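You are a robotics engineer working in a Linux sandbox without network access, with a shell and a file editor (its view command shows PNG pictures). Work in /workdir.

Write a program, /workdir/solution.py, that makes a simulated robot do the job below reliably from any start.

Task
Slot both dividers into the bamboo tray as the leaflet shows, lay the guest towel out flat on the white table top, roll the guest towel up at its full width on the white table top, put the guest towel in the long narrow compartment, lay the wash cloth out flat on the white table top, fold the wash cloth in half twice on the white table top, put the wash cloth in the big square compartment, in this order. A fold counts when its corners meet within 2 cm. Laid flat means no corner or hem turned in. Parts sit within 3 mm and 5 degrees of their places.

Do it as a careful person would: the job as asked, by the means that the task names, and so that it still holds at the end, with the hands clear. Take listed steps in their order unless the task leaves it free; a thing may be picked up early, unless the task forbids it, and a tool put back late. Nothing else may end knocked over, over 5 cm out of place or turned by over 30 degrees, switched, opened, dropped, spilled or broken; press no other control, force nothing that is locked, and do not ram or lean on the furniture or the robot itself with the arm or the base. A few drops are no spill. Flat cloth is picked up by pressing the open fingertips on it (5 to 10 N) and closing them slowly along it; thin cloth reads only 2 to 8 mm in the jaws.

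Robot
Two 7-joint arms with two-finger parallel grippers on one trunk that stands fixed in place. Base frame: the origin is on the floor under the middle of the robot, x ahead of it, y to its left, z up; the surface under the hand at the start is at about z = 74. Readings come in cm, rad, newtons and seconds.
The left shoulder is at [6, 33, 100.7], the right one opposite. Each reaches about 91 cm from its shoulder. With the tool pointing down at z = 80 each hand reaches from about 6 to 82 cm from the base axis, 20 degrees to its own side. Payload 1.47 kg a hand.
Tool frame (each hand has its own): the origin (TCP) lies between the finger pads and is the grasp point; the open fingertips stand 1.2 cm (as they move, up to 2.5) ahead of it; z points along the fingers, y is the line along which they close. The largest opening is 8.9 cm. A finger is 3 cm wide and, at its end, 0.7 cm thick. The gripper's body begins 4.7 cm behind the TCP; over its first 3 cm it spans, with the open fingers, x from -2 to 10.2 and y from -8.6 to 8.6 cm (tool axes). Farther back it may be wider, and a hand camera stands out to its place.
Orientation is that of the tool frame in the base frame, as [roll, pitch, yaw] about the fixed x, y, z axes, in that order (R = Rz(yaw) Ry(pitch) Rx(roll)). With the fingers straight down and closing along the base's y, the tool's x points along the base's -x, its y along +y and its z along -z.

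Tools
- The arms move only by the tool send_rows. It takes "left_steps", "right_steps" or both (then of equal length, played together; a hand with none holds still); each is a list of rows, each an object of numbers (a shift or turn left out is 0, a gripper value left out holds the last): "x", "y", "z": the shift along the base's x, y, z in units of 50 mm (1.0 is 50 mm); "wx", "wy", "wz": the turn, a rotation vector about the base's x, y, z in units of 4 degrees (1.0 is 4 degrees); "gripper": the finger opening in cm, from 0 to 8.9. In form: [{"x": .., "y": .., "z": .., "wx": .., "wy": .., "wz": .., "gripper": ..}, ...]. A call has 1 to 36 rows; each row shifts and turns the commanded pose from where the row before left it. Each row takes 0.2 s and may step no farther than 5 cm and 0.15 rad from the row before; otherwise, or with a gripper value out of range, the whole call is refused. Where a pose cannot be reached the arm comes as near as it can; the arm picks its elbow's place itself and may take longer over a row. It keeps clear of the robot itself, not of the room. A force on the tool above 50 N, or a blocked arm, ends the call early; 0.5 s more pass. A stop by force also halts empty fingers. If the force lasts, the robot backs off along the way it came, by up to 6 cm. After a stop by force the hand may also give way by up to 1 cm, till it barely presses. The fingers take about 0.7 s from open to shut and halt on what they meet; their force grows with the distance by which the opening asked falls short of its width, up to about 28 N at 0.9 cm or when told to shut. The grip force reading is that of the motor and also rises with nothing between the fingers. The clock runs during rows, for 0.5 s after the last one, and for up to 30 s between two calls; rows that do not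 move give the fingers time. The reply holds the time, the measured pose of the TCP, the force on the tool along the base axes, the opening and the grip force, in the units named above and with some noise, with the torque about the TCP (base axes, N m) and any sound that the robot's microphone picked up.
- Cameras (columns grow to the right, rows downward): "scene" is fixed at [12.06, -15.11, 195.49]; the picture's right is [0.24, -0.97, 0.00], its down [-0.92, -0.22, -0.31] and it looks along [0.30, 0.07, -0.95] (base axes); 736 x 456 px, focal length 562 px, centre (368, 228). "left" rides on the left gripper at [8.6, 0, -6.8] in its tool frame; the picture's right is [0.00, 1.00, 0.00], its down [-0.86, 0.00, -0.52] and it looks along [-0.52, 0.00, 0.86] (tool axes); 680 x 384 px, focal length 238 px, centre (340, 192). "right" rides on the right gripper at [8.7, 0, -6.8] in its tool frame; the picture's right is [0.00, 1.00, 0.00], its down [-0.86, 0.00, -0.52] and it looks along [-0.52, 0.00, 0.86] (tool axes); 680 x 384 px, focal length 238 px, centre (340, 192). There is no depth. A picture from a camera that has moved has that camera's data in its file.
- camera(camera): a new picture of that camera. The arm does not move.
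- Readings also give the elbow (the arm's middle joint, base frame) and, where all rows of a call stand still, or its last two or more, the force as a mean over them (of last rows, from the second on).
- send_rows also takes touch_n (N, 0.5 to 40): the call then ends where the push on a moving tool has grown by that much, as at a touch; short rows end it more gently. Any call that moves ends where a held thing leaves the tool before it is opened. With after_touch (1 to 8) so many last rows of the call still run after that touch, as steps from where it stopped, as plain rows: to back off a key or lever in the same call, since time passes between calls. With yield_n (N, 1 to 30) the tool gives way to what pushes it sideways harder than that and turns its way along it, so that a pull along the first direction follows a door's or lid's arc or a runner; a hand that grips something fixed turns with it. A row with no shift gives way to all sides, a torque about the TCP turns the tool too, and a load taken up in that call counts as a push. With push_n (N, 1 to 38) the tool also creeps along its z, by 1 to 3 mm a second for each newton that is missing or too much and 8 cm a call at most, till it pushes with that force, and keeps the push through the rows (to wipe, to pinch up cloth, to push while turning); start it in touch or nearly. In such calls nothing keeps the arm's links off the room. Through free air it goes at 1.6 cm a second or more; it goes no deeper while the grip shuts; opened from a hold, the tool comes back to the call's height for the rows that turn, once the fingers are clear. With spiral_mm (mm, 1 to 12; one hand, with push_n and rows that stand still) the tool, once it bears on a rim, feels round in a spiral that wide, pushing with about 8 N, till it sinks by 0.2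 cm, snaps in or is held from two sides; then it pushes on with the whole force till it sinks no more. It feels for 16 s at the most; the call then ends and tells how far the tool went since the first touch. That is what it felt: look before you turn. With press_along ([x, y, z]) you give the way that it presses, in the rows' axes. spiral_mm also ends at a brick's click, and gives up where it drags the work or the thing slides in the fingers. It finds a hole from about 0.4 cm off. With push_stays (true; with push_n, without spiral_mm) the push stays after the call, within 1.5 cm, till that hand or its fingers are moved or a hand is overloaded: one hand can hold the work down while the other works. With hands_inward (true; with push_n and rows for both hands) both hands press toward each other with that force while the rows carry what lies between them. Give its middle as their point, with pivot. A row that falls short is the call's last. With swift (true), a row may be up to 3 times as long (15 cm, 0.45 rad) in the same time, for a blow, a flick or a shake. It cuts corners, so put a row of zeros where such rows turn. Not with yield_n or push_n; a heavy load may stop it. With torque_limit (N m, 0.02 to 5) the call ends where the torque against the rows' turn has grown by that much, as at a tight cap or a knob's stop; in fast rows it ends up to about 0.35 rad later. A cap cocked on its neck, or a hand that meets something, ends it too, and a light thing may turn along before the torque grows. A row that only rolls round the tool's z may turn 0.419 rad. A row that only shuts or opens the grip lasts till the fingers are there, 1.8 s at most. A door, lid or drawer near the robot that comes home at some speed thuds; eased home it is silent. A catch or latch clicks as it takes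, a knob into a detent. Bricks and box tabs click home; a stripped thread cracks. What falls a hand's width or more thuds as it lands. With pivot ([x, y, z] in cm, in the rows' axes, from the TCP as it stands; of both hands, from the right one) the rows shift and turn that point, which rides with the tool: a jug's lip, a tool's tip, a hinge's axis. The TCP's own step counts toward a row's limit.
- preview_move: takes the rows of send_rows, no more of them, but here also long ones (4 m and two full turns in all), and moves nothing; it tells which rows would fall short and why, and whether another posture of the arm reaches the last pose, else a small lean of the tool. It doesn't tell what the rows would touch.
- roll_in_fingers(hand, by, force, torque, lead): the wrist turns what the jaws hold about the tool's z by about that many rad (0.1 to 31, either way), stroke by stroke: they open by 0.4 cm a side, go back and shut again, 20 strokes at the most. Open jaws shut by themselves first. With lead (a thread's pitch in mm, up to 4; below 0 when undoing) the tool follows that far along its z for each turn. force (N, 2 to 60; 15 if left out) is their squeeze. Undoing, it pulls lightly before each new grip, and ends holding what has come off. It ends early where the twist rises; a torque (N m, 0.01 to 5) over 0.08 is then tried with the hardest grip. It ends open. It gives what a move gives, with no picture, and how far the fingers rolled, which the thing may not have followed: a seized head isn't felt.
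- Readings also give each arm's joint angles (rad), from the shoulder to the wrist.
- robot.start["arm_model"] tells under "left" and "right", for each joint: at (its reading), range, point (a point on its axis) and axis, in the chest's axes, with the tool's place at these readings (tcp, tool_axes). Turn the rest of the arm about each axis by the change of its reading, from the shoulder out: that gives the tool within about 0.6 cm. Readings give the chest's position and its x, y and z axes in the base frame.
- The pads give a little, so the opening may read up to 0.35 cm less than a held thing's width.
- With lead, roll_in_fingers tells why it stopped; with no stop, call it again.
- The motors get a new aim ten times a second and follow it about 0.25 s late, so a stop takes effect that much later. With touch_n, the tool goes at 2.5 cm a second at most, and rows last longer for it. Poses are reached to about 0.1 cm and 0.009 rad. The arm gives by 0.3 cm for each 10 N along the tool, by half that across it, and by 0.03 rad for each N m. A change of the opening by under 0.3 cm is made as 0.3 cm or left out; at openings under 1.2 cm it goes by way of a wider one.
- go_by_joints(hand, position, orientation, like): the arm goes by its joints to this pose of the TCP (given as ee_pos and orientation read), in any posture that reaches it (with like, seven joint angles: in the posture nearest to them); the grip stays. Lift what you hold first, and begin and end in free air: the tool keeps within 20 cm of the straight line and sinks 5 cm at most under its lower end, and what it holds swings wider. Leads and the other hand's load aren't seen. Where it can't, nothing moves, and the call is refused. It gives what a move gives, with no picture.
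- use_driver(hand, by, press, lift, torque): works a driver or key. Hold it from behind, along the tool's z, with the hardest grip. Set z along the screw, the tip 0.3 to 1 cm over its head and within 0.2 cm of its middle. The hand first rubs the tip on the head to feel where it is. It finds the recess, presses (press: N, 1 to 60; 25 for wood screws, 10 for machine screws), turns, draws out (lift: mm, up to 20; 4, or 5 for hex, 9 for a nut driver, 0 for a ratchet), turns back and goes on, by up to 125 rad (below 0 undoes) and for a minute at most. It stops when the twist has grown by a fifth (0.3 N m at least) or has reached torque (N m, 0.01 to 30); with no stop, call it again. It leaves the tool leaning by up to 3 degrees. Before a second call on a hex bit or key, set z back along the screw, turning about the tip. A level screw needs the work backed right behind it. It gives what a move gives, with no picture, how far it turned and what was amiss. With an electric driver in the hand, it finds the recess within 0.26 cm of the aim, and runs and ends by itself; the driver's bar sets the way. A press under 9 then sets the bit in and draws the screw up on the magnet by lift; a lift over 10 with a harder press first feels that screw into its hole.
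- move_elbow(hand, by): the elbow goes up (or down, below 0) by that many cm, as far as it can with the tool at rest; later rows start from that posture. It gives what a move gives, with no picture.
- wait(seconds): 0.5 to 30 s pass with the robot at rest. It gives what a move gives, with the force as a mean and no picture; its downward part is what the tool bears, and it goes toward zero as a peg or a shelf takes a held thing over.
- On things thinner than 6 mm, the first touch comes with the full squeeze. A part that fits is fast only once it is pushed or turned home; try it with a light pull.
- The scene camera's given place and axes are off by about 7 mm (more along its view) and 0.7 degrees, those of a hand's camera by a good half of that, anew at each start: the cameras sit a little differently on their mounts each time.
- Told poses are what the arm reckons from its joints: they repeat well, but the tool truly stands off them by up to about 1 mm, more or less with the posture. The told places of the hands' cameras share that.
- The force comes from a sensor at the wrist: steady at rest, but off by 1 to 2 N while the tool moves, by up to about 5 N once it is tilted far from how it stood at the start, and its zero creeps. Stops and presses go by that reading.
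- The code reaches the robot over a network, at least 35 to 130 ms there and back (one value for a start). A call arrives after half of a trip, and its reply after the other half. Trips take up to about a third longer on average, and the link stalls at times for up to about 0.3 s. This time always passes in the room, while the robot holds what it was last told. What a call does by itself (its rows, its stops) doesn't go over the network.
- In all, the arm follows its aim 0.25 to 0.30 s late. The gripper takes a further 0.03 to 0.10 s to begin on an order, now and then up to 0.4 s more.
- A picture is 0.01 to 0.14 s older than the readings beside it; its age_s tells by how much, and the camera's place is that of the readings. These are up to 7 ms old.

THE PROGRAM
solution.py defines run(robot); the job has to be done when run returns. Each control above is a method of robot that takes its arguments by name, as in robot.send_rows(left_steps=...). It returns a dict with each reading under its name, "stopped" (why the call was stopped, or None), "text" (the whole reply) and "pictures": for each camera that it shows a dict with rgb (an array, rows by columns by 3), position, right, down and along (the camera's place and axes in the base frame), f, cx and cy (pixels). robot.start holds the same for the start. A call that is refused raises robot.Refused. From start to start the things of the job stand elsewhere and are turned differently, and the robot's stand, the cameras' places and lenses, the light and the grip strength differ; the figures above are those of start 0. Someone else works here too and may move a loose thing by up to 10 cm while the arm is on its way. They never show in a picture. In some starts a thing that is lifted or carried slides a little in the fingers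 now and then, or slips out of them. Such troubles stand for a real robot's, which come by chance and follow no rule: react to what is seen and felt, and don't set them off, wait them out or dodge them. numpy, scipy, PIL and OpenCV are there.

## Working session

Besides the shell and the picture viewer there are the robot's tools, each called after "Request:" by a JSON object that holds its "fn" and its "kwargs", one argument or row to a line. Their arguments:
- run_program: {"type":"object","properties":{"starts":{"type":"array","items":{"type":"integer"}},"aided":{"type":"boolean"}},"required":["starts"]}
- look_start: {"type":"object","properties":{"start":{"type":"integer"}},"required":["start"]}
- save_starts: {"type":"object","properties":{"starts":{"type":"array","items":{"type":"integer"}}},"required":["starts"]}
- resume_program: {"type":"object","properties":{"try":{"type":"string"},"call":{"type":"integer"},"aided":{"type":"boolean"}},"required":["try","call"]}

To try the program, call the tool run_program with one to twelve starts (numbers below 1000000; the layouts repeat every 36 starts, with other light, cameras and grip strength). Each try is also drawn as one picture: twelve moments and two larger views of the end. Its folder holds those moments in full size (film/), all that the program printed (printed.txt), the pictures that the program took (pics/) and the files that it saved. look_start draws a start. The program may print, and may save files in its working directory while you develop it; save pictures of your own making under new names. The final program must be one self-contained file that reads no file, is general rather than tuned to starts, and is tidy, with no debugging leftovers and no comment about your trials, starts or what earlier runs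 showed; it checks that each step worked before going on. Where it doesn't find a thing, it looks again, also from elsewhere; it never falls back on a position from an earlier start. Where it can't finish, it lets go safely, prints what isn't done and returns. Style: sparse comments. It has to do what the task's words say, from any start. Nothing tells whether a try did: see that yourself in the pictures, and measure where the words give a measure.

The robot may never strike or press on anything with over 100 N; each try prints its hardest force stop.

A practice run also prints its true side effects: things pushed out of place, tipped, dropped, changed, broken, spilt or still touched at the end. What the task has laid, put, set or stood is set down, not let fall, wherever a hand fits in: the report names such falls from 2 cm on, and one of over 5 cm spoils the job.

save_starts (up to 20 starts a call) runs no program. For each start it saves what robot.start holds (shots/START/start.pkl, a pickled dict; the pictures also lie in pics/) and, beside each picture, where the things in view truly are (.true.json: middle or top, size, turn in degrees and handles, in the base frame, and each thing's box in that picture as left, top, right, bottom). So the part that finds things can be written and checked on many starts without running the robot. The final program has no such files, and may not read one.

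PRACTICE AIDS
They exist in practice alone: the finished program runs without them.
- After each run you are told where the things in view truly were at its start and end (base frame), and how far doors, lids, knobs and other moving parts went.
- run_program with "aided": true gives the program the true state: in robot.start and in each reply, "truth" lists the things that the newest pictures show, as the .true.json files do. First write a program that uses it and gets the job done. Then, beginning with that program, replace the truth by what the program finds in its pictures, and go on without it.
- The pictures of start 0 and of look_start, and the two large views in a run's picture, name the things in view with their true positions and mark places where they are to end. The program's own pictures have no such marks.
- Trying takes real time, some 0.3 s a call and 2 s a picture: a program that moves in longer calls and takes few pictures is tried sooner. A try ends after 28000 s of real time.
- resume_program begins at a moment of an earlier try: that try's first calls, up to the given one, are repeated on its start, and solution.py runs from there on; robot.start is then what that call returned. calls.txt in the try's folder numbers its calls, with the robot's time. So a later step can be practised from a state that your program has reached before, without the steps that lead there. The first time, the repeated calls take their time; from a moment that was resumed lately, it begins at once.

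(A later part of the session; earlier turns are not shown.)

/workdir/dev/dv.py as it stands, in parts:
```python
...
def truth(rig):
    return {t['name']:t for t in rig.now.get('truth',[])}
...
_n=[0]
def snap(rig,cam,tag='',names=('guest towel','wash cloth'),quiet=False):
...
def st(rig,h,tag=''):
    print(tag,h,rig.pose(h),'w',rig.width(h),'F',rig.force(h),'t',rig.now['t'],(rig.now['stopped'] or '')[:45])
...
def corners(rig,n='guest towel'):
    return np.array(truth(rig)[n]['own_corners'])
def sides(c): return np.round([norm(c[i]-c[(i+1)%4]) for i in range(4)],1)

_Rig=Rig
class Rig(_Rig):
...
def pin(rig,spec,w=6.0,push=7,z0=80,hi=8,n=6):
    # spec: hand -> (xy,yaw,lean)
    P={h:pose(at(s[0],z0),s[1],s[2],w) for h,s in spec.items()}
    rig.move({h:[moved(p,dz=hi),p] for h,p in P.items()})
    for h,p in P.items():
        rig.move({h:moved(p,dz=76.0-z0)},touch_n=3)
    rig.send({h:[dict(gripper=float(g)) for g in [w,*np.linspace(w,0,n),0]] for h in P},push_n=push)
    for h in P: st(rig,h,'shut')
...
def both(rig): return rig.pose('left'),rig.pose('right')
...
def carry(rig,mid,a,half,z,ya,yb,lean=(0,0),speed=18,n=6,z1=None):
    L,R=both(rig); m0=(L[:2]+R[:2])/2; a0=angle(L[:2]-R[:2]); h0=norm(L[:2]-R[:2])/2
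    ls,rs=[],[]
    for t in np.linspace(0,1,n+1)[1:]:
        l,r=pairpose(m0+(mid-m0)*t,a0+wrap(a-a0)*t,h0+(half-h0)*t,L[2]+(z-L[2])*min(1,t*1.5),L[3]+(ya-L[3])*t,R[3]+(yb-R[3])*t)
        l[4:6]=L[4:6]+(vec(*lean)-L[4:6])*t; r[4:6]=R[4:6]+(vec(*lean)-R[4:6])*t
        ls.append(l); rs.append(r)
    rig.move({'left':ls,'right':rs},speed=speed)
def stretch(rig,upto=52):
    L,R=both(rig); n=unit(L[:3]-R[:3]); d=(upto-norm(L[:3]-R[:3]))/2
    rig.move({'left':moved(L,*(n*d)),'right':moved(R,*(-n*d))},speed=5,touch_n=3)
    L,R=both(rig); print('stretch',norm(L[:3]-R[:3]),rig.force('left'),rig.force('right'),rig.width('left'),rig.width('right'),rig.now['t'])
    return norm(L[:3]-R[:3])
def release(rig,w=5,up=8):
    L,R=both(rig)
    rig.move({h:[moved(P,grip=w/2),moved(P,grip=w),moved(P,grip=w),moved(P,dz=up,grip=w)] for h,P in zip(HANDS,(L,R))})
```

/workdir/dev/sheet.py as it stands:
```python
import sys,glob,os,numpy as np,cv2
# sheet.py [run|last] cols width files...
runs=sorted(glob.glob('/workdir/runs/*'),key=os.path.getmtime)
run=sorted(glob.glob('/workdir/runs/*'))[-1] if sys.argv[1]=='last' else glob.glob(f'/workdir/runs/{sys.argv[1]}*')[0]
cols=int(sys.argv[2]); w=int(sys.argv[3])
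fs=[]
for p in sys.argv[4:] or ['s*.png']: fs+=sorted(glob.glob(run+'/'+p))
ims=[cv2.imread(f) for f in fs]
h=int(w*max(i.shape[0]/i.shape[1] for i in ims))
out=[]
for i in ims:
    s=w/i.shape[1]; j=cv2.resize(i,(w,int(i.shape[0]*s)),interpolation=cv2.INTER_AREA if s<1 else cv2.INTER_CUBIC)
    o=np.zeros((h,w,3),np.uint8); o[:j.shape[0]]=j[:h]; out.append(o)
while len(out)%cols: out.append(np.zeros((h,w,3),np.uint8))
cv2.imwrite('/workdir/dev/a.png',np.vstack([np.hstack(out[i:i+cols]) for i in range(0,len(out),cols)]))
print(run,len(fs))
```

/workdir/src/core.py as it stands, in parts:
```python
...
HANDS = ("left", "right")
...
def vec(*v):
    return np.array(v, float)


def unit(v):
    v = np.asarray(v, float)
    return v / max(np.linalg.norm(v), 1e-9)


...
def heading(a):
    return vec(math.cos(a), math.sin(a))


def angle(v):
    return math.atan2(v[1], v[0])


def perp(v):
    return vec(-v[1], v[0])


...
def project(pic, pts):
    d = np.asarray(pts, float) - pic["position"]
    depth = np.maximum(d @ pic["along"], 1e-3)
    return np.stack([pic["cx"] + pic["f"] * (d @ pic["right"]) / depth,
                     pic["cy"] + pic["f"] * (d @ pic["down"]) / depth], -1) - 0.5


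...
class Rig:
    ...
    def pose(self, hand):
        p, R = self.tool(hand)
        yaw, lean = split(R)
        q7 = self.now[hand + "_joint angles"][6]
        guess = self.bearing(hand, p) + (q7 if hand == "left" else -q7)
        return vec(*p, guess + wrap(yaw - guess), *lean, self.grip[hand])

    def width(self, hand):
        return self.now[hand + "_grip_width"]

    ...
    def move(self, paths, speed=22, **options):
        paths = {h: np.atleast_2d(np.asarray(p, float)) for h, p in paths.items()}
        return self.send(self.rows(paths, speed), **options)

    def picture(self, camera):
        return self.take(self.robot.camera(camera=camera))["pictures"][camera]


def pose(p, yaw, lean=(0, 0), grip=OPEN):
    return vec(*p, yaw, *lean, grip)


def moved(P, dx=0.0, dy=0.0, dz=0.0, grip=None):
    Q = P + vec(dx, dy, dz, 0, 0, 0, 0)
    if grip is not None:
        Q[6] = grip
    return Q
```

View /workdir/dev/a.png

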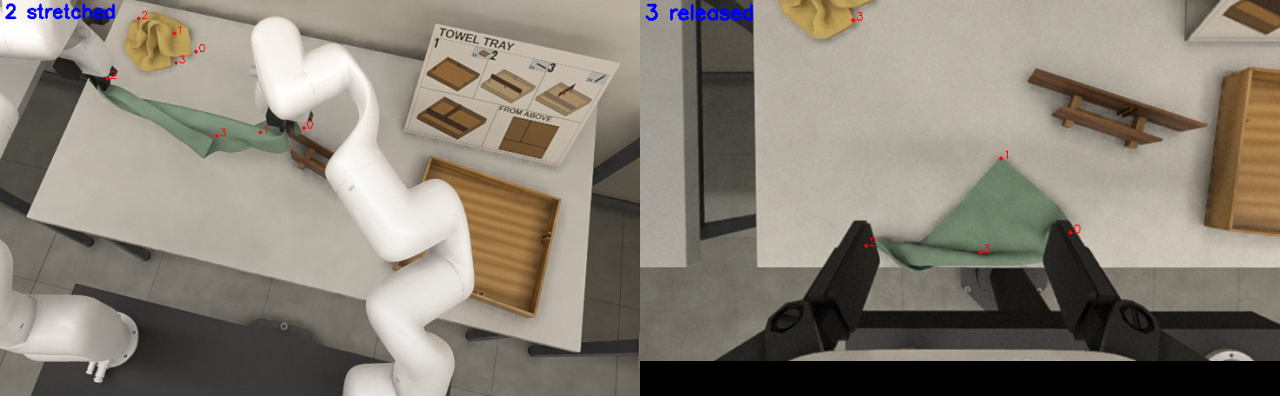

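```bash
cd /workdir; cat > solution.py <<'E'
import sys; sys.path.insert(0,'/workdir/dev')
from dv import *
D=math.radians
def run(robot):
    rig=Rig(robot); t0=time.time()
    snap(rig,'scene','',quiet=True)
    c=corners(rig); d0=heading(D(85)); d1=heading(D(178))
    pin(rig,{'left':(c[1,:2]+2*d1,D(88),(0,0)),'right':(c[0,:2]+2*d0,D(-5),(0,0))})
    L,R=both(rig); rig.move({'left':moved(L,dz=8),'right':moved(R,dz=8)})
    carry(rig,vec(48,24),D(90),9.5,120,D(135),D(-45))
    s=stretch(rig,30); snap(rig,'scene','stretched'); print(sides(corners(rig)))
    carry(rig,vec(68,24),D(90),s/2-.4,112,D(135),D(-45),(.5,.2),n=1)
    snap(rig,'scene','far');
    carry(rig,vec(52,24),D(90),s/2-.4,92,D(135),D(-45),(0,0),n=1,speed=12)
    carry(rig,vec(34,24),D(90),s/2-.4,77.5,D(135),D(-45),(0,0),n=1,speed=12)
    release(rig)
    rig.move({'left':pose((52,24,112),0,(.54,0)),'right':pose((40,-15,100),0)})
    snap(rig,'left','released'); print(sides(corners(rig)))
    print(time.time()-t0)
E
```

```text
(no output)
```

Request:
{"fn": "resume_program", "kwargs": {
  "try": "runs/009_start0",
  "call": 21,
  "aided": true
}}

```text
start 0: the program ran to its end; ended at 99 s after 16 calls; force stops 0; side effects: none; picture: runs/010_start0/film.png
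truly, at the start (base frame, cm): bamboo tray middle [51.0, -46.8, 76.2], turned 173.0 degrees; long divider middle [62.0, -7.1, 76.9], turned -108.0 degrees; short divider middle [57.7, -5.6, 76.9], turned -108.0 degrees; guest towel middle [42.9, 31.3, 76.1], its own corners [[31.7, 27.8, 74.5], [45.3, 20.8, 76.9], [54.7, 21.0, 74.8], [34.2, 34.5, 78.6]], 29% lying open; white table top top [64.0, -5.0, 74.0], turned -90.0 degrees; long narrow compartment top [61.0, -47.9, 74.6], turned 173.0 degrees; wash cloth middle [69.7, 21.9, 76.0], its own corners [[74.3, 9.0, 74.3], [72.3, 23.0, 74.3], [72.8, 32.5, 74.3], [59.4, 19.0, 74.8]], 32% lying open; big square compartment top [46.8, -39.7, 74.6], turned 173.0 degrees; divider rack middle [59.8, -7.1, 74.9], turned -108.0 degrees; leaflet middle [84.8, -44.9, 87.3], turned -91.0 degrees
truly, at the end (base frame, cm): bamboo tray middle [51.0, -46.8, 76.2], turned 173.0 degrees; long divider middle [62.0, -7.1, 76.9], turned -108.0 degrees; short divider middle [57.7, -5.6, 76.9], turned -108.0 degrees; guest towel middle [46.0, 18.0, 75.6], its own corners [[31.8, 12.7, 74.3], [52.3, 12.1, 74.9], [54.6, 14.9, 74.3], [48.3, 11.7, 74.3]], 34% lying open; white table top top [64.0, -5.0, 74.0], turned -90.0 degrees; long narrow compartment top [61.0, -47.9, 74.6], turned 173.0 degrees; wash cloth middle [87.0, 50.3, 75.8], its own corners [[84.6, 39.0, 74.8], [89.4, 47.2, 74.3], [91.9, 59.1, 74.3], [79.8, 43.4, 74.7]], 36% lying open; big square compartment top [46.8, -39.7, 74.6], turned 173.0 degrees; divider rack middle [59.8, -7.1, 74.9], turned -108.0 degrees
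shut left [49.83 13.28 76.8   1.53 -0.01 -0.01  0.  ] w 0.68 F [-5.6 -5.   5.8] t 79.3 
shut right [37.3   1.86 77.05 -0.09  0.01  0.02  0.  ] w 0.84 F [4.2 6.1 7.1] t 79.3 
stretch 18.101287247044063 [-0.1  0.7 -1.1] [-0.8  0.3  0.1] 0.0 0.76 84.5
2 stretched {'centre': [40.4, 8.5, 99.7], 'top_z': 120.4, 'own_corners': [[43.8, 9.2, 115.8], [43.0, 3.3, 99.9], [41.3, 4.0, 77.9], [30.4, 2.6, 88.3]], 'lies_open': 0.1}
[17.  22.1 15.1 31.3]
3 far {'centre': [55.4, 14.1, 95.5], 'top_z': 116.7, 'own_corners': [[57.6, 12.3, 112.2], [55.7, 8.8, 96.2], [54.5, 15.8, 74.3], [51.2, 9.4, 81.6]], 'lies_open': 0.12}
4 released {'centre': [46.0, 18.0, 75.6], 'top_z': 78.8, 'own_corners': [[31.8, 12.7, 74.3], [52.3, 12.1, 74.9], [54.6, 14.9, 74.3], [48.3, 11.7, 74.3]], 'lies_open': 0.34}
[20.5  3.7  7.1 16.5]
88.14728593826294
```

```bash
cd /workdir; python3 dev/sheet.py last 3 560 s02.png s03.png s04.png; tail -1 $(ls -d runs/*|tail -1)/calls.txt
```

```text
/workdir/runs/010_start0 3
37 99.2 s camera
```

View /workdir/dev/a.png

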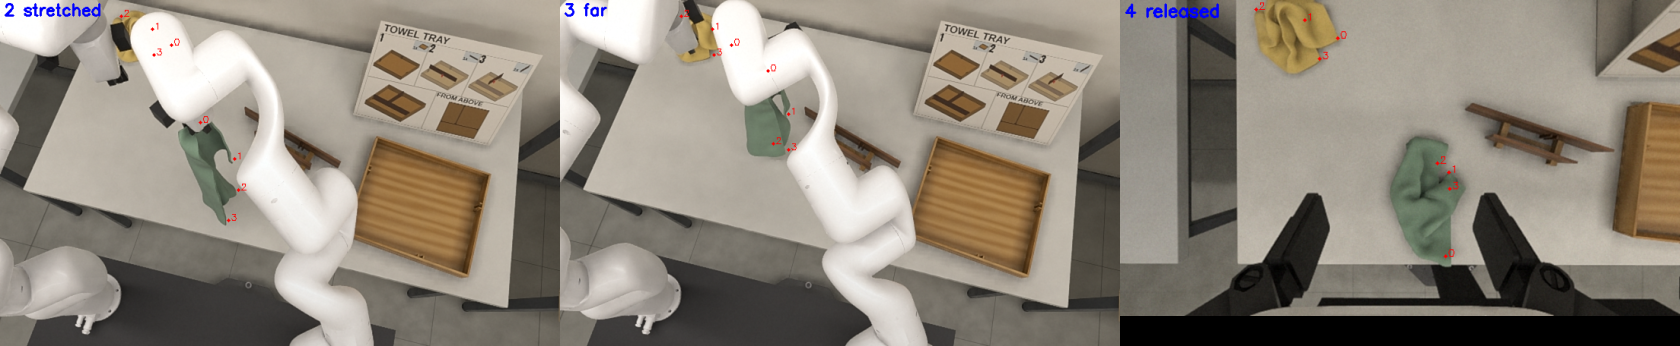

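```bash
cd /workdir; cat > solution.py <<'E'
import sys; sys.path.insert(0,'/workdir/dev')
from dv import *
D=math.radians
def run(robot):
    rig=Rig(robot); t0=time.time()
    snap(rig,'scene','',quiet=True)
    c=corners(rig); e=unit(c[1,:2]-c[0,:2]); d=perp(e); a=angle(e)
    pin(rig,{'left':(c[1,:2]+1.5*d-2*e,a,(0,0)),'right':(c[0,:2]+1.5*d+2*e,a+math.pi,(0,0))})
    L,R=both(rig); rig.move({'left':moved(L,dz=8),'right':moved(R,dz=8)})
    carry(rig,vec(48,24),D(90),8,120,D(90),D(270))
    st(rig,'right')
    s=stretch(rig,30); snap(rig,'scene','stretched'); print(sides(corners(rig)))
    carry(rig,vec(66,24),D(90),s/2-.4,112,D(90),D(270),(.4,.2),n=1)
    snap(rig,'scene','far');
    carry(rig,vec(52,24),D(90),s/2-.4,92,D(90),D(270),(0,0),n=1,speed=12)
    carry(rig,vec(34,24),D(90),s/2-.4,77.5,D(90),D(270),(0,0),n=1,speed=12)
    release(rig)
    rig.move({'left':pose((52,24,112),0,(.54,0)),'right':pose((40,-15,100),D(180))})
    snap(rig,'left','released'); print(sides(corners(rig)))
    print(time.time()-t0)
E
sed -i 's/a+math.pi,(0,0)/a-math.pi,(0,0)/; s/D(270)/D(-90)/g; s/100),D(180)/100),0/' solution.py
```

```text
(no output)
```

Request:
{"fn": "resume_program", "kwargs": {
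  "try": "runs/009_start0",
  "call": 21,
  "aided": true
}}

```text
start 0: the program ran to its end; ended at 96 s after 16 calls; force stops 0; side effects: none; picture: runs/011_start0/film.png
truly, at the start (base frame, cm): bamboo tray middle [51.0, -46.8, 76.2], turned 173.0 degrees; long divider middle [62.0, -7.1, 76.9], turned -108.0 degrees; short divider middle [57.7, -5.6, 76.9], turned -108.0 degrees; guest towel middle [42.9, 31.3, 76.1], its own corners [[31.7, 27.8, 74.5], [45.3, 20.8, 76.9], [54.7, 21.0, 74.8], [34.2, 34.5, 78.6]], 29% lying open; white table top top [64.0, -5.0, 74.0], turned -90.0 degrees; long narrow compartment top [61.0, -47.9, 74.6], turned 173.0 degrees; wash cloth middle [69.7, 21.9, 76.0], its own corners [[74.3, 9.0, 74.3], [72.3, 23.0, 74.3], [72.8, 32.5, 74.3], [59.4, 19.0, 74.8]], 32% lying open; big square compartment top [46.8, -39.7, 74.6], turned 173.0 degrees; divider rack middle [59.8, -7.1, 74.9], turned -108.0 degrees; leaflet middle [84.8, -44.9, 87.3], turned -91.0 degrees
truly, at the end (base frame, cm): bamboo tray middle [51.0, -46.8, 76.2], turned 173.0 degrees; long divider middle [62.0, -7.1, 76.9], turned -108.0 degrees; short divider middle [57.7, -5.6, 76.9], turned -108.0 degrees; guest towel middle [43.5, 20.3, 74.8], its own corners [[31.3, 20.5, 75.2], [29.5, 35.5, 74.3], [58.2, 30.5, 74.6], [54.2, 5.4, 74.3]], 64% lying open; white table top top [64.0, -5.0, 74.0], turned -90.0 degrees; long narrow compartment top [61.0, -47.9, 74.6], turned 173.0 degrees; wash cloth middle [87.0, 50.3, 75.8], its own corners [[84.6, 39.0, 74.8], [89.4, 47.2, 74.3], [91.9, 59.1, 74.3], [79.8, 43.4, 74.7]], 36% lying open; big square compartment top [46.8, -39.7, 74.6], turned 173.0 degrees; divider rack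 middle [59.8, -7.1, 74.9], turned -108.0 degrees
shut left [49.6  13.36 77.04  0.75  0.    0.    0.  ] w 0.64 F [-1.   0.7  6.5] t 76.1 
shut right [37.13  2.02 77.64 -2.39  0.    0.01  0.  ] w 1.16 F [-0.2  2.2  7.1] t 76.1 
 right [ 43.8    9.96 117.69  -1.88  -0.     0.     0.  ] w 1.12 F [-0.2  0.6 -0.3] t 80.3 
stretch 18.02722663084924 [-0.9 -2.2 -0.3] [ 0.8  2.5 -0.4] 0.6 1.12 81.6
2 stretched {'centre': [45.5, 16.6, 101.4], 'top_z': 118.9, 'own_corners': [[43.1, 7.9, 114.4], [49.4, 28.2, 118.9], [49.8, 29.5, 82.4], [45.6, 4.0, 82.3]], 'lies_open': 0.08}
[21.7 36.5 25.8 32.4]
3 far {'centre': [54.5, 19.0, 97.7], 'top_z': 115.9, 'own_corners': [[53.4, 10.8, 111.5], [59.1, 31.0, 114.5], [59.1, 29.8, 77.7], [55.0, 8.5, 78.9]], 'lies_open': 0.11}
4 released {'centre': [43.5, 20.3, 74.8], 'top_z': 77.6, 'own_corners': [[31.3, 20.5, 75.2], [29.5, 35.5, 74.3], [58.2, 30.5, 74.6], [54.2, 5.4, 74.3]], 'lies_open': 0.64}
[15.1 29.1 25.4 27.4]
74.038081407547
```

```bash
cd /workdir; python3 dev/sheet.py last 3 560 s02.png s03.png s04.png; tail -1 $(ls -d runs/*|tail -1)/calls.txt
```

```text
/workdir/runs/011_start0 3
37 96.1 s camera
```

View /workdir/dev/a.png

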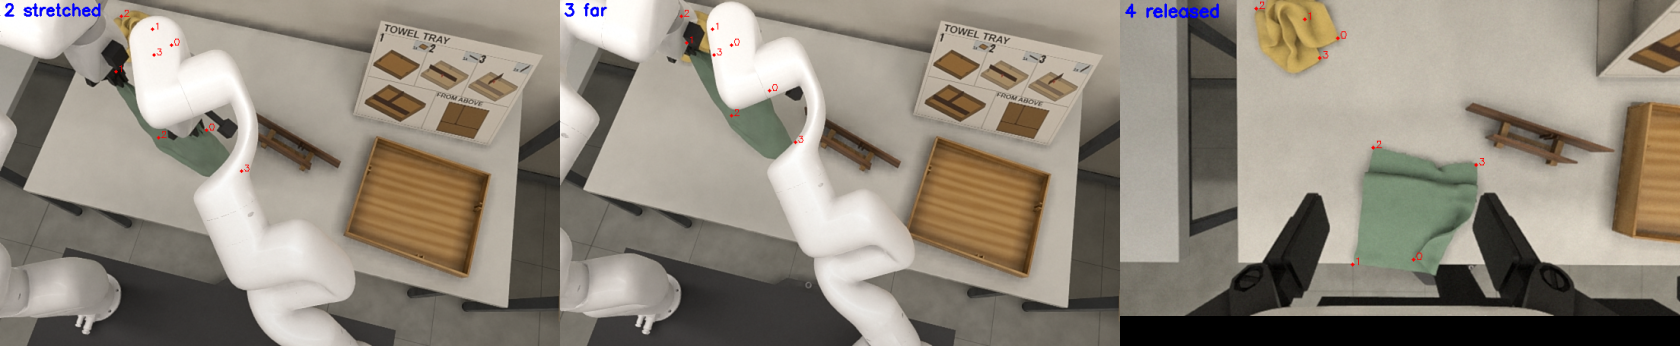

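```bash
cd /workdir; cat >> dev/dv.py <<'E'
_send=_Rig.send
def _s(self,rows,**o):
    r=_send(self,rows,**o)
    if r and not ('touch_n' in o and 'as much as was asked' in r): print('STOP',self.now['t'],r[:230])
    return r
Rig.send=_s
E
cat > solution.py <<'E'
import sys; sys.path.insert(0,'/workdir/dev')
from dv import *
D=math.radians
def run(robot):
    rig=Rig(robot); t0=time.time()
    snap(rig,'scene','',quiet=True)
    c=corners(rig); e=unit(c[2,:2]-c[3,:2]); d=perp(e); a=angle(e)
    pin(rig,{'left':(c[2,:2]+1.5*d-2*e,a,(0,0)),'right':(c[3,:2]+1.5*d+2*e,a-math.pi,(0,0))})
    carry(rig,vec(50,22),D(90),10,118,D(90),D(-90))
    s=stretch(rig,30); snap(rig,'scene','stretched'); print(sides(corners(rig)))
    carry(rig,vec(74,22),D(90),s/2-.3,114,D(90),D(-90),(.8,.2),n=1)
    snap(rig,'scene','far');
    carry(rig,vec(54,22),D(90),s/2-.3,95,D(90),D(-90),(0,0),n=1,speed=12)
    carry(rig,vec(34,22),D(90),s/2-.3,77.3,D(90),D(-90),(0,0),n=1,speed=12)
    release(rig)
    rig.move({'left':pose((54,24,112),0,(.54,0)),'right':pose((40,-15,100),0)})
    snap(rig,'left','released'); print(sides(corners(rig)))
    print(time.time()-t0)
E
```

```text
(no output)
```

Request:
{"fn": "resume_program", "kwargs": {
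  "try": "runs/011_start0",
  "call": 37,
  "aided": true
}}

```text
start 0: the program ran to its end; ended at 134 s after 15 calls; force stops 0; side effects: none; picture: runs/012_start0/film.png
truly, at the start (base frame, cm): bamboo tray middle [51.0, -46.8, 76.2], turned 173.0 degrees; long divider middle [62.0, -7.1, 76.9], turned -108.0 degrees; short divider middle [57.7, -5.6, 76.9], turned -108.0 degrees; guest towel middle [42.9, 31.3, 76.1], its own corners [[31.7, 27.8, 74.5], [45.3, 20.8, 76.9], [54.7, 21.0, 74.8], [34.2, 34.5, 78.6]], 29% lying open; white table top top [64.0, -5.0, 74.0], turned -90.0 degrees; long narrow compartment top [61.0, -47.9, 74.6], turned 173.0 degrees; wash cloth middle [69.7, 21.9, 76.0], its own corners [[74.3, 9.0, 74.3], [72.3, 23.0, 74.3], [72.8, 32.5, 74.3], [59.4, 19.0, 74.8]], 32% lying open; big square compartment top [46.8, -39.7, 74.6], turned 173.0 degrees; divider rack middle [59.8, -7.1, 74.9], turned -108.0 degrees; leaflet middle [84.8, -44.9, 87.3], turned -91.0 degrees
truly, at the end (base frame, cm): bamboo tray middle [51.0, -46.8, 76.2], turned 173.0 degrees; long divider middle [62.0, -7.1, 76.9], turned -108.0 degrees; short divider middle [57.7, -5.6, 76.9], turned -108.0 degrees; guest towel middle [50.5, 21.6, 74.3], its own corners [[69.6, 9.1, 76.8], [70.3, 35.2, 74.8], [30.8, 35.3, 74.3], [30.6, 8.5, 74.9]], 100% lying open; white table top top [64.0, -5.0, 74.0], turned -90.0 degrees; long narrow compartment top [61.0, -47.9, 74.6], turned 173.0 degrees; wash cloth middle [87.0, 50.3, 75.8], its own corners [[84.6, 39.0, 74.8], [89.4, 47.2, 74.3], [91.9, 59.1, 74.3], [79.8, 43.4, 74.7]], 36% lying open; big square compartment top [46.8, -39.7, 74.6], turned 173.0 degrees; divider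 rack middle [59.8, -7.1, 74.9], turned -108.0 degrees
shut left [56.5  28.73 76.8   1.41  0.01  0.    0.  ] w 0.6 F [-0.6 -0.3  7.2] t 113.6 
shut right [53.04  7.72 76.83 -1.73 -0.    0.01  0.  ] w 0.52 F [-1.7  0.1  7.1] t 113.6 
stretch 22.679459870111543 [ 0.  -0.8 -0.7] [0.  1.1 0.7] 0.44 0.52 118.0
2 stretched {'centre': [51.8, 22.1, 93.5], 'top_z': 113.3, 'own_corners': [[47.3, 11.7, 74.3], [56.9, 34.1, 76.0], [52.7, 33.4, 112.0], [51.2, 7.1, 108.2]], 'lies_open': 0.11}
[24.4 36.3 26.6 34.4]
3 far {'centre': [75.5, 22.2, 95.3], 'top_z': 114.0, 'own_corners': [[74.5, 9.0, 75.8], [75.3, 35.9, 76.0], [75.6, 35.2, 112.8], [76.1, 9.3, 112.0]], 'lies_open': 0.07}
4 released {'centre': [50.5, 21.6, 74.3], 'top_z': 76.8, 'own_corners': [[69.6, 9.1, 76.8], [70.3, 35.2, 74.8], [30.8, 35.3, 74.3], [30.6, 8.5, 74.9]], 'lies_open': 1.0}
[26.2 39.5 26.8 39.1]
102.01491856575012
```

```bash
cd /workdir; python3 dev/sheet.py last 2 640 s03.png s04.png; tail -1 $(ls -d runs/*|tail -1)/calls.txt
```

```text
/workdir/runs/012_start0 2
52 134.0 s camera
```

View /workdir/dev/a.png

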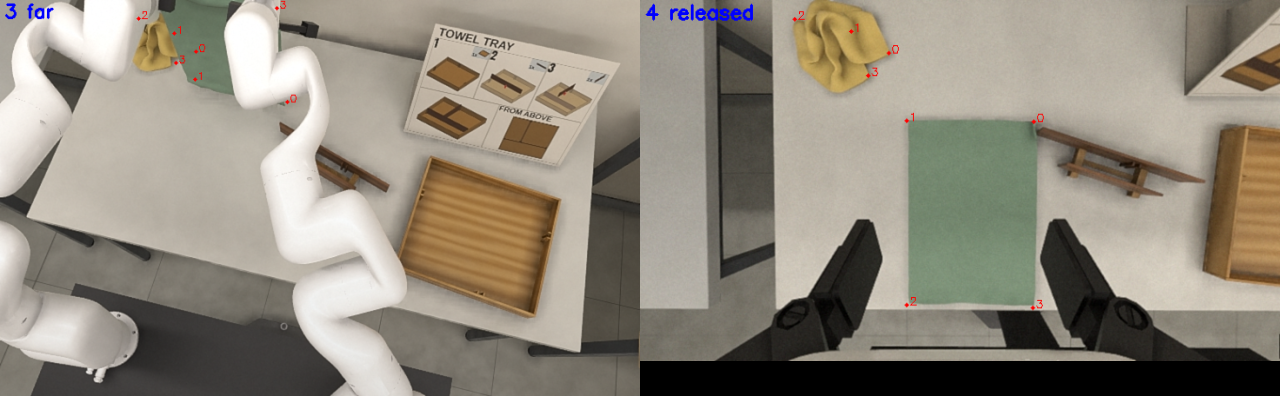

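```bash
cd /workdir; cat >> dev/dv.py <<'E'
D=math.radians
def two(rig,pts,ys=(30,14),speed=10,**o):
    # pts: (tip x, tip z, lean deg (fingers toward +x), grip); the point is the fingertip centre
    out={h:[] for h in HANDS}
    for x,z,l,g in pts:
        ext=tipext(g)
        for h,y,yaw in zip(HANDS,ys,(90,-90)):
            out[h].append(pose((x-ext*math.sin(D(l)),y,z+ext*math.cos(D(l))),D(yaw),(D(l),0),g))
    return rig.move(out,speed=speed,**o)
def tipext(g): return float(np.interp(g,[0,2,3,4.5,6,7.5,8.9],[2.5,2.52,2.48,2.35,2.1,1.72,1.2]))
def side(rig,x,tag='',back=True):
    L=rig.pose('left')
    rig.move({'left':[moved(L,dz=5,grip=8.9),pose((x,47,86),D(90),(0,-.3))]})
    pic=snap(rig,'left',tag)
    im=np.array(Image.open(f's{_n[0]:02d}.png'))[::-1,::-1][134:384,140:540].copy(); cv2.putText(im,f'{_n[0]} {tag}',(5,20),0,.6,(0,0,255),2); Image.fromarray(im).save(f's{_n[0]:02d}.png')
    if back: rig.move({'left':[moved(L,dz=5)]})
E
cat > solution.py <<'E'
import sys; sys.path.insert(0,'/workdir/dev')
from dv import *
def run(robot):
    rig=Rig(robot); t0=time.time()
    pin(rig,{'left':(vec(33,30),D(90),(0,0)),'right':(vec(33,14),D(-90),(0,0))},w=5)
    two(rig,[(33.5,77.5,0,0),(36.5,79.5,-10,0),(40,78.5,-25,0),(42,75.6,-35,0)])
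    snap(rig,'left','held')
    two(rig,[(42,75.6,-35,2),(42,75.8,-35,2),(44.5,80,-35,2),(44,82,0,2)])
    side(rig,38,'fold')
    two(rig,[(37,82,0,0),(37,75.8,0,0),(42,75.8,0,0),(42,82,0,0)],speed=6)
    side(rig,40,'rub')
    print(time.time()-t0)
E
```

```text
(no output)
```

Request:
{"fn": "resume_program", "kwargs": {
  "try": "runs/012_start0",
  "call": 52,
  "aided": true
}}

```text
start 0: the program ran to its end; ended at 169 s after 14 calls; force stops 0; side effects: none; picture: runs/013_start0/film.png
truly, at the start (base frame, cm): bamboo tray middle [51.0, -46.8, 76.2], turned 173.0 degrees; long divider middle [62.0, -7.1, 76.9], turned -108.0 degrees; short divider middle [57.7, -5.6, 76.9], turned -108.0 degrees; guest towel middle [42.9, 31.3, 76.1], its own corners [[31.7, 27.8, 74.5], [45.3, 20.8, 76.9], [54.7, 21.0, 74.8], [34.2, 34.5, 78.6]], 29% lying open; white table top top [64.0, -5.0, 74.0], turned -90.0 degrees; long narrow compartment top [61.0, -47.9, 74.6], turned 173.0 degrees; wash cloth middle [69.7, 21.9, 76.0], its own corners [[74.3, 9.0, 74.3], [72.3, 23.0, 74.3], [72.8, 32.5, 74.3], [59.4, 19.0, 74.8]], 32% lying open; big square compartment top [46.8, -39.7, 74.6], turned 173.0 degrees; divider rack middle [59.8, -7.1, 74.9], turned -108.0 degrees; leaflet middle [84.8, -44.9, 87.3], turned -91.0 degrees
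truly, at the end (base frame, cm): bamboo tray middle [51.0, -46.8, 76.2], turned 173.0 degrees; long divider middle [62.0, -7.1, 76.9], turned -108.0 degrees; short divider middle [57.7, -5.6, 76.9], turned -108.0 degrees; guest towel middle [51.1, 21.8, 74.5], its own corners [[67.3, 8.8, 76.4], [67.8, 35.3, 74.8], [48.9, 35.2, 74.9], [47.8, 8.8, 74.9]], 75% lying open; white table top top [64.0, -5.0, 74.0], turned -90.0 degrees; long narrow compartment top [61.0, -47.9, 74.6], turned 173.0 degrees; wash cloth middle [87.0, 50.3, 75.8], its own corners [[84.6, 39.0, 74.8], [89.4, 47.2, 74.3], [91.9, 59.1, 74.3], [79.8, 43.4, 74.7]], 36% lying open; big square compartment top [46.8, -39.7, 74.6], turned 173.0 degrees; divider rack middle [59.8, -7.1, 74.9], turned -108.0 degrees
shut left [33.37 29.94 76.88  1.57  0.01  0.    0.  ] w 0.88 F [1.6 0.2 6.8] t 146.8 
shut right [33.21 14.18 76.92 -1.57  0.01  0.01  0.  ] w 0.64 F [1.1 0.9 6.8] t 146.8 
1 held {'centre': [50.3, 21.6, 74.6], 'top_z': 76.8, 'own_corners': [[67.3, 8.8, 76.4], [67.8, 35.3, 74.8], [43.0, 34.6, 76.1], [39.9, 9.7, 75.8]], 'lies_open': 0.77}
2 fold {'centre': [51.1, 21.8, 74.5], 'top_z': 76.4, 'own_corners': [[67.3, 8.8, 76.4], [67.8, 35.3, 74.8], [48.9, 35.2, 74.9], [47.8, 8.8, 74.9]], 'lies_open': 0.75}
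3 rub {'centre': [51.1, 21.8, 74.5], 'top_z': 76.4, 'own_corners': [[67.3, 8.8, 76.4], [67.8, 35.3, 74.8], [48.9, 35.2, 74.9], [47.8, 8.8, 74.9]], 'lies_open': 0.75}
73.36643671989441
```

```bash
cd /workdir; python3 dev/sheet.py last 3 520; tail -1 $(ls -d runs/*|tail -1)/calls.txt
```

```text
/workdir/runs/013_start0 3
66 168.7 s send_rows
```

View /workdir/dev/a.png

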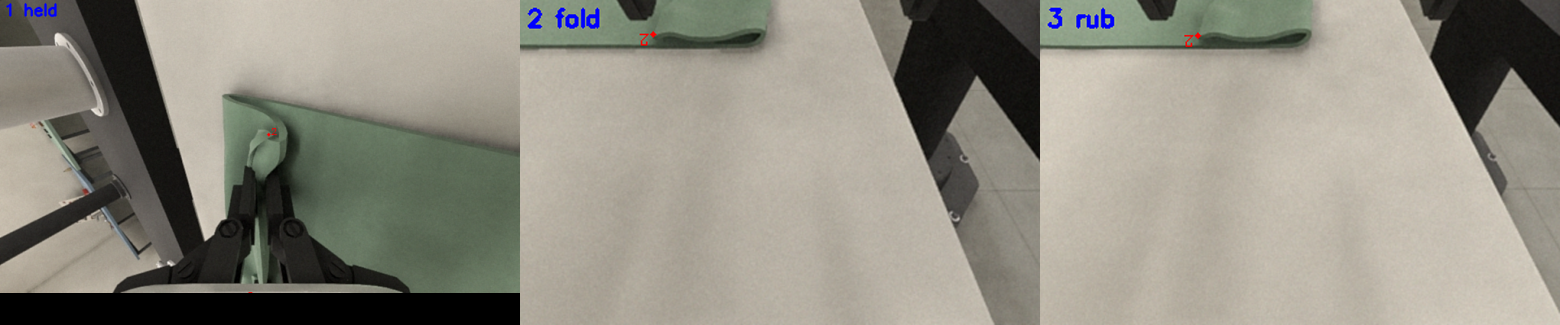

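```bash
cd /workdir; cat >> dev/dv.py <<'E'
def prof(rig,tag='',cam='left',yend=35.3,xr=(29,59),quiet=False):
    # rectified view on the vertical plane through the roll's end
    pic=rig.picture(cam); _n[0]+=1; s=24
    xs=xr[0]+(np.arange(int((xr[1]-xr[0])*s))+.5)/s; zs=82-(np.arange(9*s)+.5)/s
    X,Z=np.meshgrid(xs,zs); uv=project(pic,np.stack([X,np.full_like(X,yend),Z],-1)).astype(np.float32)
    im=cv2.remap(pic['rgb'],uv[...,0],uv[...,1],cv2.INTER_CUBIC)
    im=(255*(im/255.)**0.75).astype(np.uint8)
    for x in range(int(xr[0])+1,int(xr[1])):
        u=int((x-xr[0])*s); cv2.line(im,(u,9*s-(12 if x%5==0 else 5)),(u,9*s),(255,0,0),1)
        if x%5==0: cv2.putText(im,str(x),(u+2,9*s-4),0,.45,(255,0,0),1)
    cv2.putText(im,f'{_n[0]} {tag}',(5,20),0,.6,(0,0,255),2); Image.fromarray(im).save(f's{_n[0]:02d}.png')
    pickle.dump(dict(pic=pic,now={k:v for k,v in rig.now.items() if k!='pictures'},tag=tag,cam=cam),open(f's{_n[0]:02d}.pkl','wb'))
    t=truth(rig).get('guest towel')
    if t and not quiet: print(_n[0],tag,t['top_z'],[(c[0],c[2]) for c in t['own_corners']],{k:v for k,v in t.items() if k not in('name','corners','centre','top_z','own_corners')},rig.width('left'))
def side(rig,x,tag='',**k):
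    L=rig.pose('left')
    rig.move({'left':[moved(L,dz=3,grip=8.9),pose((x,38,84),D(90),(0,-.45)),pose((x,39,80.5),D(90),(0,-.45))]},speed=24)
    prof(rig,tag,**k)
    rig.move({'left':[pose((x,38,84),D(90),(0,-.45)),moved(L,dz=3)]},speed=24)
E
cat > solution.py <<'E'
import sys; sys.path.insert(0,'/workdir/dev')
from dv import *
def stroke(rig,x0,x1,g1,adv,l0=0,l1=-45,zt=74.55):
    g=x1-x0; xm=(x0+x1)/2
    two(rig,[(xm,80,l0,g),(xm,zt,l0,g)],speed=15)
    two(rig,[(x1-gg/2,zt,l0,gg) for gg in np.linspace(g,g1,7)[1:]]+[(x1-g1/2,zt,l0,g1)],speed=15)
    prof(rig,'squeezed')
    x=x1-g1/2
    two(rig,[(x+adv/2,zt+.9,l1/2,g1),(x+adv,zt+1.1,l1,g1)],speed=8)
    prof(rig,'tipped')
    two(rig,[(x+adv,zt+1.4,l1,g1+1.2),(x+adv+2.5,zt+4,l1,g1+1.5),(x+adv,82,0,g1+1.5)],speed=10)
def run(robot):
    rig=Rig(robot); t0=time.time()
    pin(rig,{'left':(vec(32.2,30),D(90),(0,0)),'right':(vec(32.2,14),D(-90),(0,0))},w=4,push=5)
    prof(rig,'pinch')
    two(rig,[(32.8,76,0,0),(34.5,76.8,-20,0),(36.5,75.8,-40,0)])
    prof(rig,'held')
    two(rig,[(36.5,76.0,-40,1.8),(39,79,-40,1.8),(38,82,0,2)])
    side(rig,38,'fold')
    c=corners(rig); xh=(c[2,0]+c[3,0])/2; xf=(c[0,0]-39.7+xh)/2+0.2; print(xf,xh)
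    stroke(rig,xf-.7,xh+.6,0.6,2.0)
    side(rig,40,'stroke')
    print(time.time()-t0)
E
```

```text
(no output)
```

Request:
{"fn": "resume_program", "kwargs": {
  "try": "runs/012_start0",
  "call": 52,
  "aided": true
}}

```text
start 0: the program ran to its end; ended at 174 s after 20 calls; force stops 0; side effects: none; picture: runs/014_start0/film.png
truly, at the start (base frame, cm): bamboo tray middle [51.0, -46.8, 76.2], turned 173.0 degrees; long divider middle [62.0, -7.1, 76.9], turned -108.0 degrees; short divider middle [57.7, -5.6, 76.9], turned -108.0 degrees; guest towel middle [42.9, 31.3, 76.1], its own corners [[31.7, 27.8, 74.5], [45.3, 20.8, 76.9], [54.7, 21.0, 74.8], [34.2, 34.5, 78.6]], 29% lying open; white table top top [64.0, -5.0, 74.0], turned -90.0 degrees; long narrow compartment top [61.0, -47.9, 74.6], turned 173.0 degrees; wash cloth middle [69.7, 21.9, 76.0], its own corners [[74.3, 9.0, 74.3], [72.3, 23.0, 74.3], [72.8, 32.5, 74.3], [59.4, 19.0, 74.8]], 32% lying open; big square compartment top [46.8, -39.7, 74.6], turned 173.0 degrees; divider rack middle [59.8, -7.1, 74.9], turned -108.0 degrees; leaflet middle [84.8, -44.9, 87.3], turned -91.0 degrees
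truly, at the end (base frame, cm): bamboo tray middle [51.0, -46.8, 76.2], turned 173.0 degrees; long divider middle [62.0, -7.1, 76.9], turned -108.0 degrees; short divider middle [57.7, -5.6, 76.9], turned -108.0 degrees; guest towel middle [49.4, 21.4, 74.3], its own corners [[67.2, 8.8, 76.9], [69.1, 35.0, 74.8], [29.6, 34.7, 74.3], [30.1, 7.6, 74.6]], 99% lying open; white table top top [64.0, -5.0, 74.0], turned -90.0 degrees; long narrow compartment top [61.0, -47.9, 74.6], turned 173.0 degrees; wash cloth middle [87.0, 50.3, 75.8], its own corners [[84.6, 39.0, 74.8], [89.4, 47.2, 74.3], [91.9, 59.1, 74.3], [79.8, 43.4, 74.7]], 36% lying open; big square compartment top [46.8, -39.7, 74.6], turned 173.0 degrees; divider rack middle [59.8, -7.1, 74.9], turned -108.0 degrees
shut left [32.37 29.99 76.84  1.57  0.    0.    0.  ] w 0.8 F [0.3 1.2 4.9] t 150.7 
shut right [32.3  14.1  76.84 -1.58  0.   -0.    0.  ] w 0.76 F [ 0.  -0.6  5.8] t 150.7 
1 pinch 76.9 [(67.2, 76.9), (69.1, 74.8), (30.9, 76.3), (30.0, 76.0)] {'lies_open': 0.96} 0.8
2 held 78.2 [(67.2, 76.9), (69.1, 74.8), (37.2, 76.8), (35.1, 78.2)] {'lies_open': 0.88} 0.28
3 fold 76.9 [(67.2, 76.9), (69.1, 74.8), (29.5, 74.4), (30.2, 74.7)] {'lies_open': 0.99} 8.88
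28.875 29.85
4 squeezed 76.9 [(67.2, 76.9), (69.1, 74.8), (29.7, 74.4), (30.1, 74.5)] {'lies_open': 0.99} 0.56
5 tipped 76.9 [(67.2, 76.9), (69.1, 74.8), (29.6, 74.3), (30.2, 74.6)] {'lies_open': 0.99} 0.56
6 stroke 76.9 [(67.2, 76.9), (69.1, 74.8), (29.6, 74.3), (30.1, 74.6)] {'lies_open': 0.99} 8.84
76.09084367752075
```

```bash
cd /workdir; python3 dev/sheet.py last 2 720; tail -1 $(ls -d runs/*|tail -1)/calls.txt
```

```text
/workdir/runs/014_start0 6
72 174.4 s send_rows
```

View /workdir/dev/a.png

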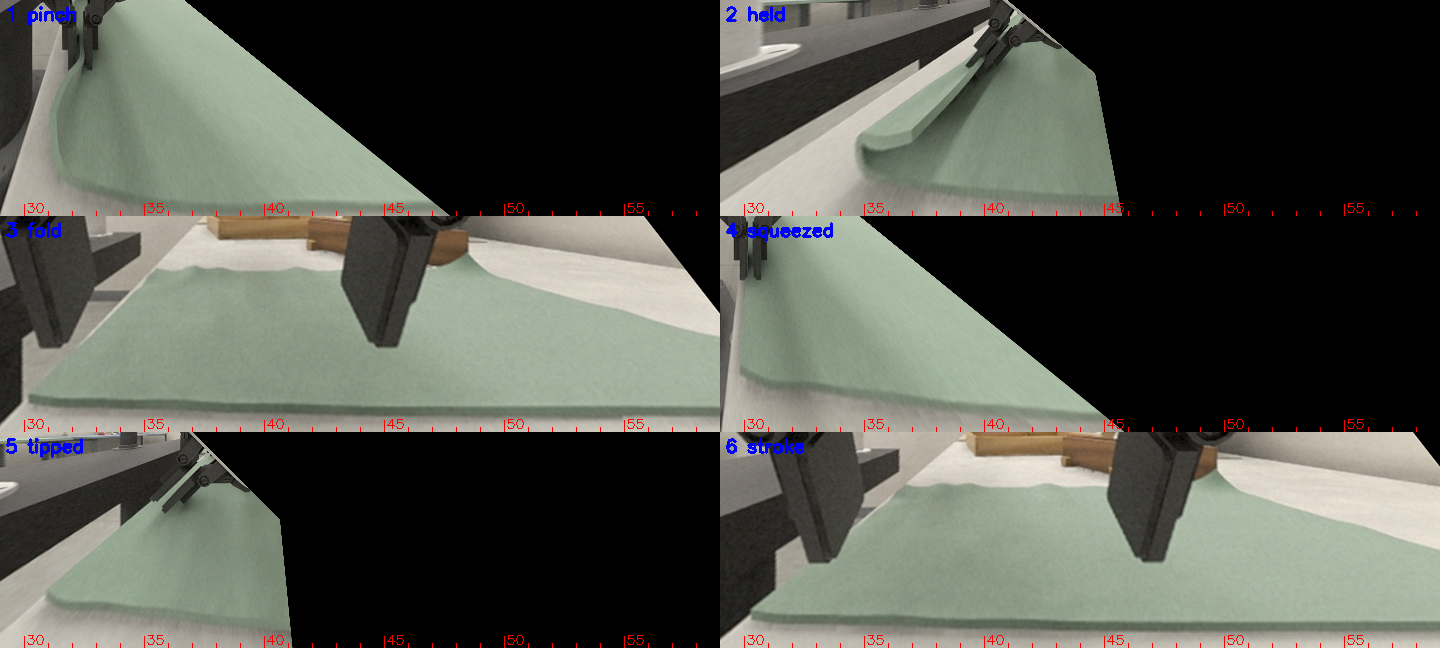

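```bash
cd /workdir; cat > solution.py <<'E'
import sys; sys.path.insert(0,'/workdir/dev')
from dv import *
def run(robot):
    rig=Rig(robot); t0=time.time()
    pin(rig,{'left':(vec(32.2,30),D(90),(0,0)),'right':(vec(32.2,14),D(-90),(0,0))},w=4,push=5)
    two(rig,[(33,76.5,0,0),(36,78,-20,0),(39,77.5,-40,0),(41.0,75.7,-45,0)])
    two(rig,[(41,75.9,-45,1.5),(41,75.9,-45,1.5),(44,77,-45,1.5),(44,82,0,2)])
    side(rig,38,'fold')
    c=corners(rig); xh=(c[2,0]+c[3,0])/2; xf=(c[0,0]*0+c[1,0]-39.7+xh)/2-0.3; print(xf,xh)
    x0,x1=xf-.4,xh+.8; g=x1-x0; zt=74.7
    two(rig,[(x0+g/2,80,0,g),(x0+g/2,zt,0,g)],speed=15)
    two(rig,[(x0+gg/2,zt,0,gg) for gg in np.linspace(g,3,7)[1:]],speed=15)
    prof(rig,'half')
    two(rig,[(x0+gg/2,zt,0,gg) for gg in (2.4,1.8,1.2,.5,0,0)],speed=15)
    prof(rig,'squeezed')
    two(rig,[(x0+.8,75.2,-25,0),(x0+1.5,75.5,-55,0)],speed=8)
    prof(rig,'tipped')
    two(rig,[(x0+1.5,75.9,-55,2),(x0+1.5,75.9,-55,2),(x0+6,77.5,-55,2),(x0+6,82,0,2)],speed=10)
    side(rig,40,'stroke')
    print(time.time()-t0)
E
```

```text
(no output)
```

Request:
{"fn": "resume_program", "kwargs": {
  "try": "runs/012_start0",
  "call": 52,
  "aided": true
}}

```text
start 0: the program ran to its end; ended at 175 s after 20 calls; force stops 0; side effects: guest towel is still touched; picture: runs/015_start0/film.png
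truly, at the start (base frame, cm): bamboo tray middle [51.0, -46.8, 76.2], turned 173.0 degrees; long divider middle [62.0, -7.1, 76.9], turned -108.0 degrees; short divider middle [57.7, -5.6, 76.9], turned -108.0 degrees; guest towel middle [42.9, 31.3, 76.1], its own corners [[31.7, 27.8, 74.5], [45.3, 20.8, 76.9], [54.7, 21.0, 74.8], [34.2, 34.5, 78.6]], 29% lying open; white table top top [64.0, -5.0, 74.0], turned -90.0 degrees; long narrow compartment top [61.0, -47.9, 74.6], turned 173.0 degrees; wash cloth middle [69.7, 21.9, 76.0], its own corners [[74.3, 9.0, 74.3], [72.3, 23.0, 74.3], [72.8, 32.5, 74.3], [59.4, 19.0, 74.8]], 32% lying open; big square compartment top [46.8, -39.7, 74.6], turned 173.0 degrees; divider rack middle [59.8, -7.1, 74.9], turned -108.0 degrees; leaflet middle [84.8, -44.9, 87.3], turned -91.0 degrees
truly, at the end (base frame, cm): bamboo tray middle [51.0, -46.8, 76.2], turned 173.0 degrees; long divider middle [62.0, -7.1, 76.9], turned -108.0 degrees; short divider middle [57.7, -5.6, 76.9], turned -108.0 degrees; guest towel middle [45.4, 21.4, 74.8], its own corners [[62.8, 8.0, 74.7], [62.1, 35.4, 74.8], [36.9, 35.2, 74.8], [39.0, 9.0, 74.9]], 73% lying open; white table top top [64.0, -5.0, 74.0], turned -90.0 degrees; long narrow compartment top [61.0, -47.9, 74.6], turned 173.0 degrees; wash cloth middle [87.0, 50.3, 75.8], its own corners [[84.6, 39.0, 74.8], [89.4, 47.2, 74.3], [91.9, 59.1, 74.3], [79.8, 43.4, 74.7]], 36% lying open; big square compartment top [46.8, -39.7, 74.6], turned 173.0 degrees; divider rack middle [59.8, -7.1, 74.9], turned -108.0 degrees
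shut left [32.37 29.99 76.84  1.57  0.    0.    0.  ] w 0.8 F [0.3 1.2 4.9] t 150.7 
shut right [32.3  14.1  76.84 -1.58  0.   -0.    0.  ] w 0.76 F [ 0.  -0.6  5.8] t 150.7 
1 fold 77.0 [(67.2, 76.9), (69.1, 74.8), (42.0, 74.9), (43.9, 76.0)] {'lies_open': 0.83} 8.88
35.875 42.95
2 half 77.4 [(64.2, 74.7), (65.0, 74.8), (39.0, 75.4), (39.3, 74.9)] {'lies_open': 0.77} 2.92
3 squeezed 78.0 [(62.9, 74.7), (62.2, 74.8), (36.9, 75.2), (38.6, 74.9)] {'lies_open': 0.73} 1.16
4 tipped 78.2 [(62.8, 74.7), (62.1, 74.8), (37.9, 74.8), (39.1, 74.9)] {'lies_open': 0.68} 0.92
5 stroke 78.6 [(62.8, 74.7), (62.1, 74.8), (36.9, 74.8), (39.0, 74.9)] {'lies_open': 0.73} 8.88
104.25381898880005
```

```bash
cd /workdir; python3 dev/sheet.py last 2 720; cat $(ls -d runs/*|tail -1)/calls.txt | tail -22 | tr '\n' ';'
```

```text
/workdir/runs/015_start0 5
51 133.9 s send_rows;52 134.0 s camera;53 138.2 s send_rows;54 140.5 s send_rows;55 142.8 s send_rows;56 150.7 s send_rows;57 153.3 s send_rows;58 154.1 s send_rows;59 156.8 s send_rows;60 156.9 s camera;61 159.3 s send_rows;62 161.8 s send_rows;63 163.6 s send_rows;64 163.7 s camera;65 165.6 s send_rows;66 165.7 s camera;67 168.2 s send_rows;68 168.3 s camera;69 169.7 s send_rows;70 172.5 s send_rows;71 172.6 s camera;72 175.2 s send_rows;
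```

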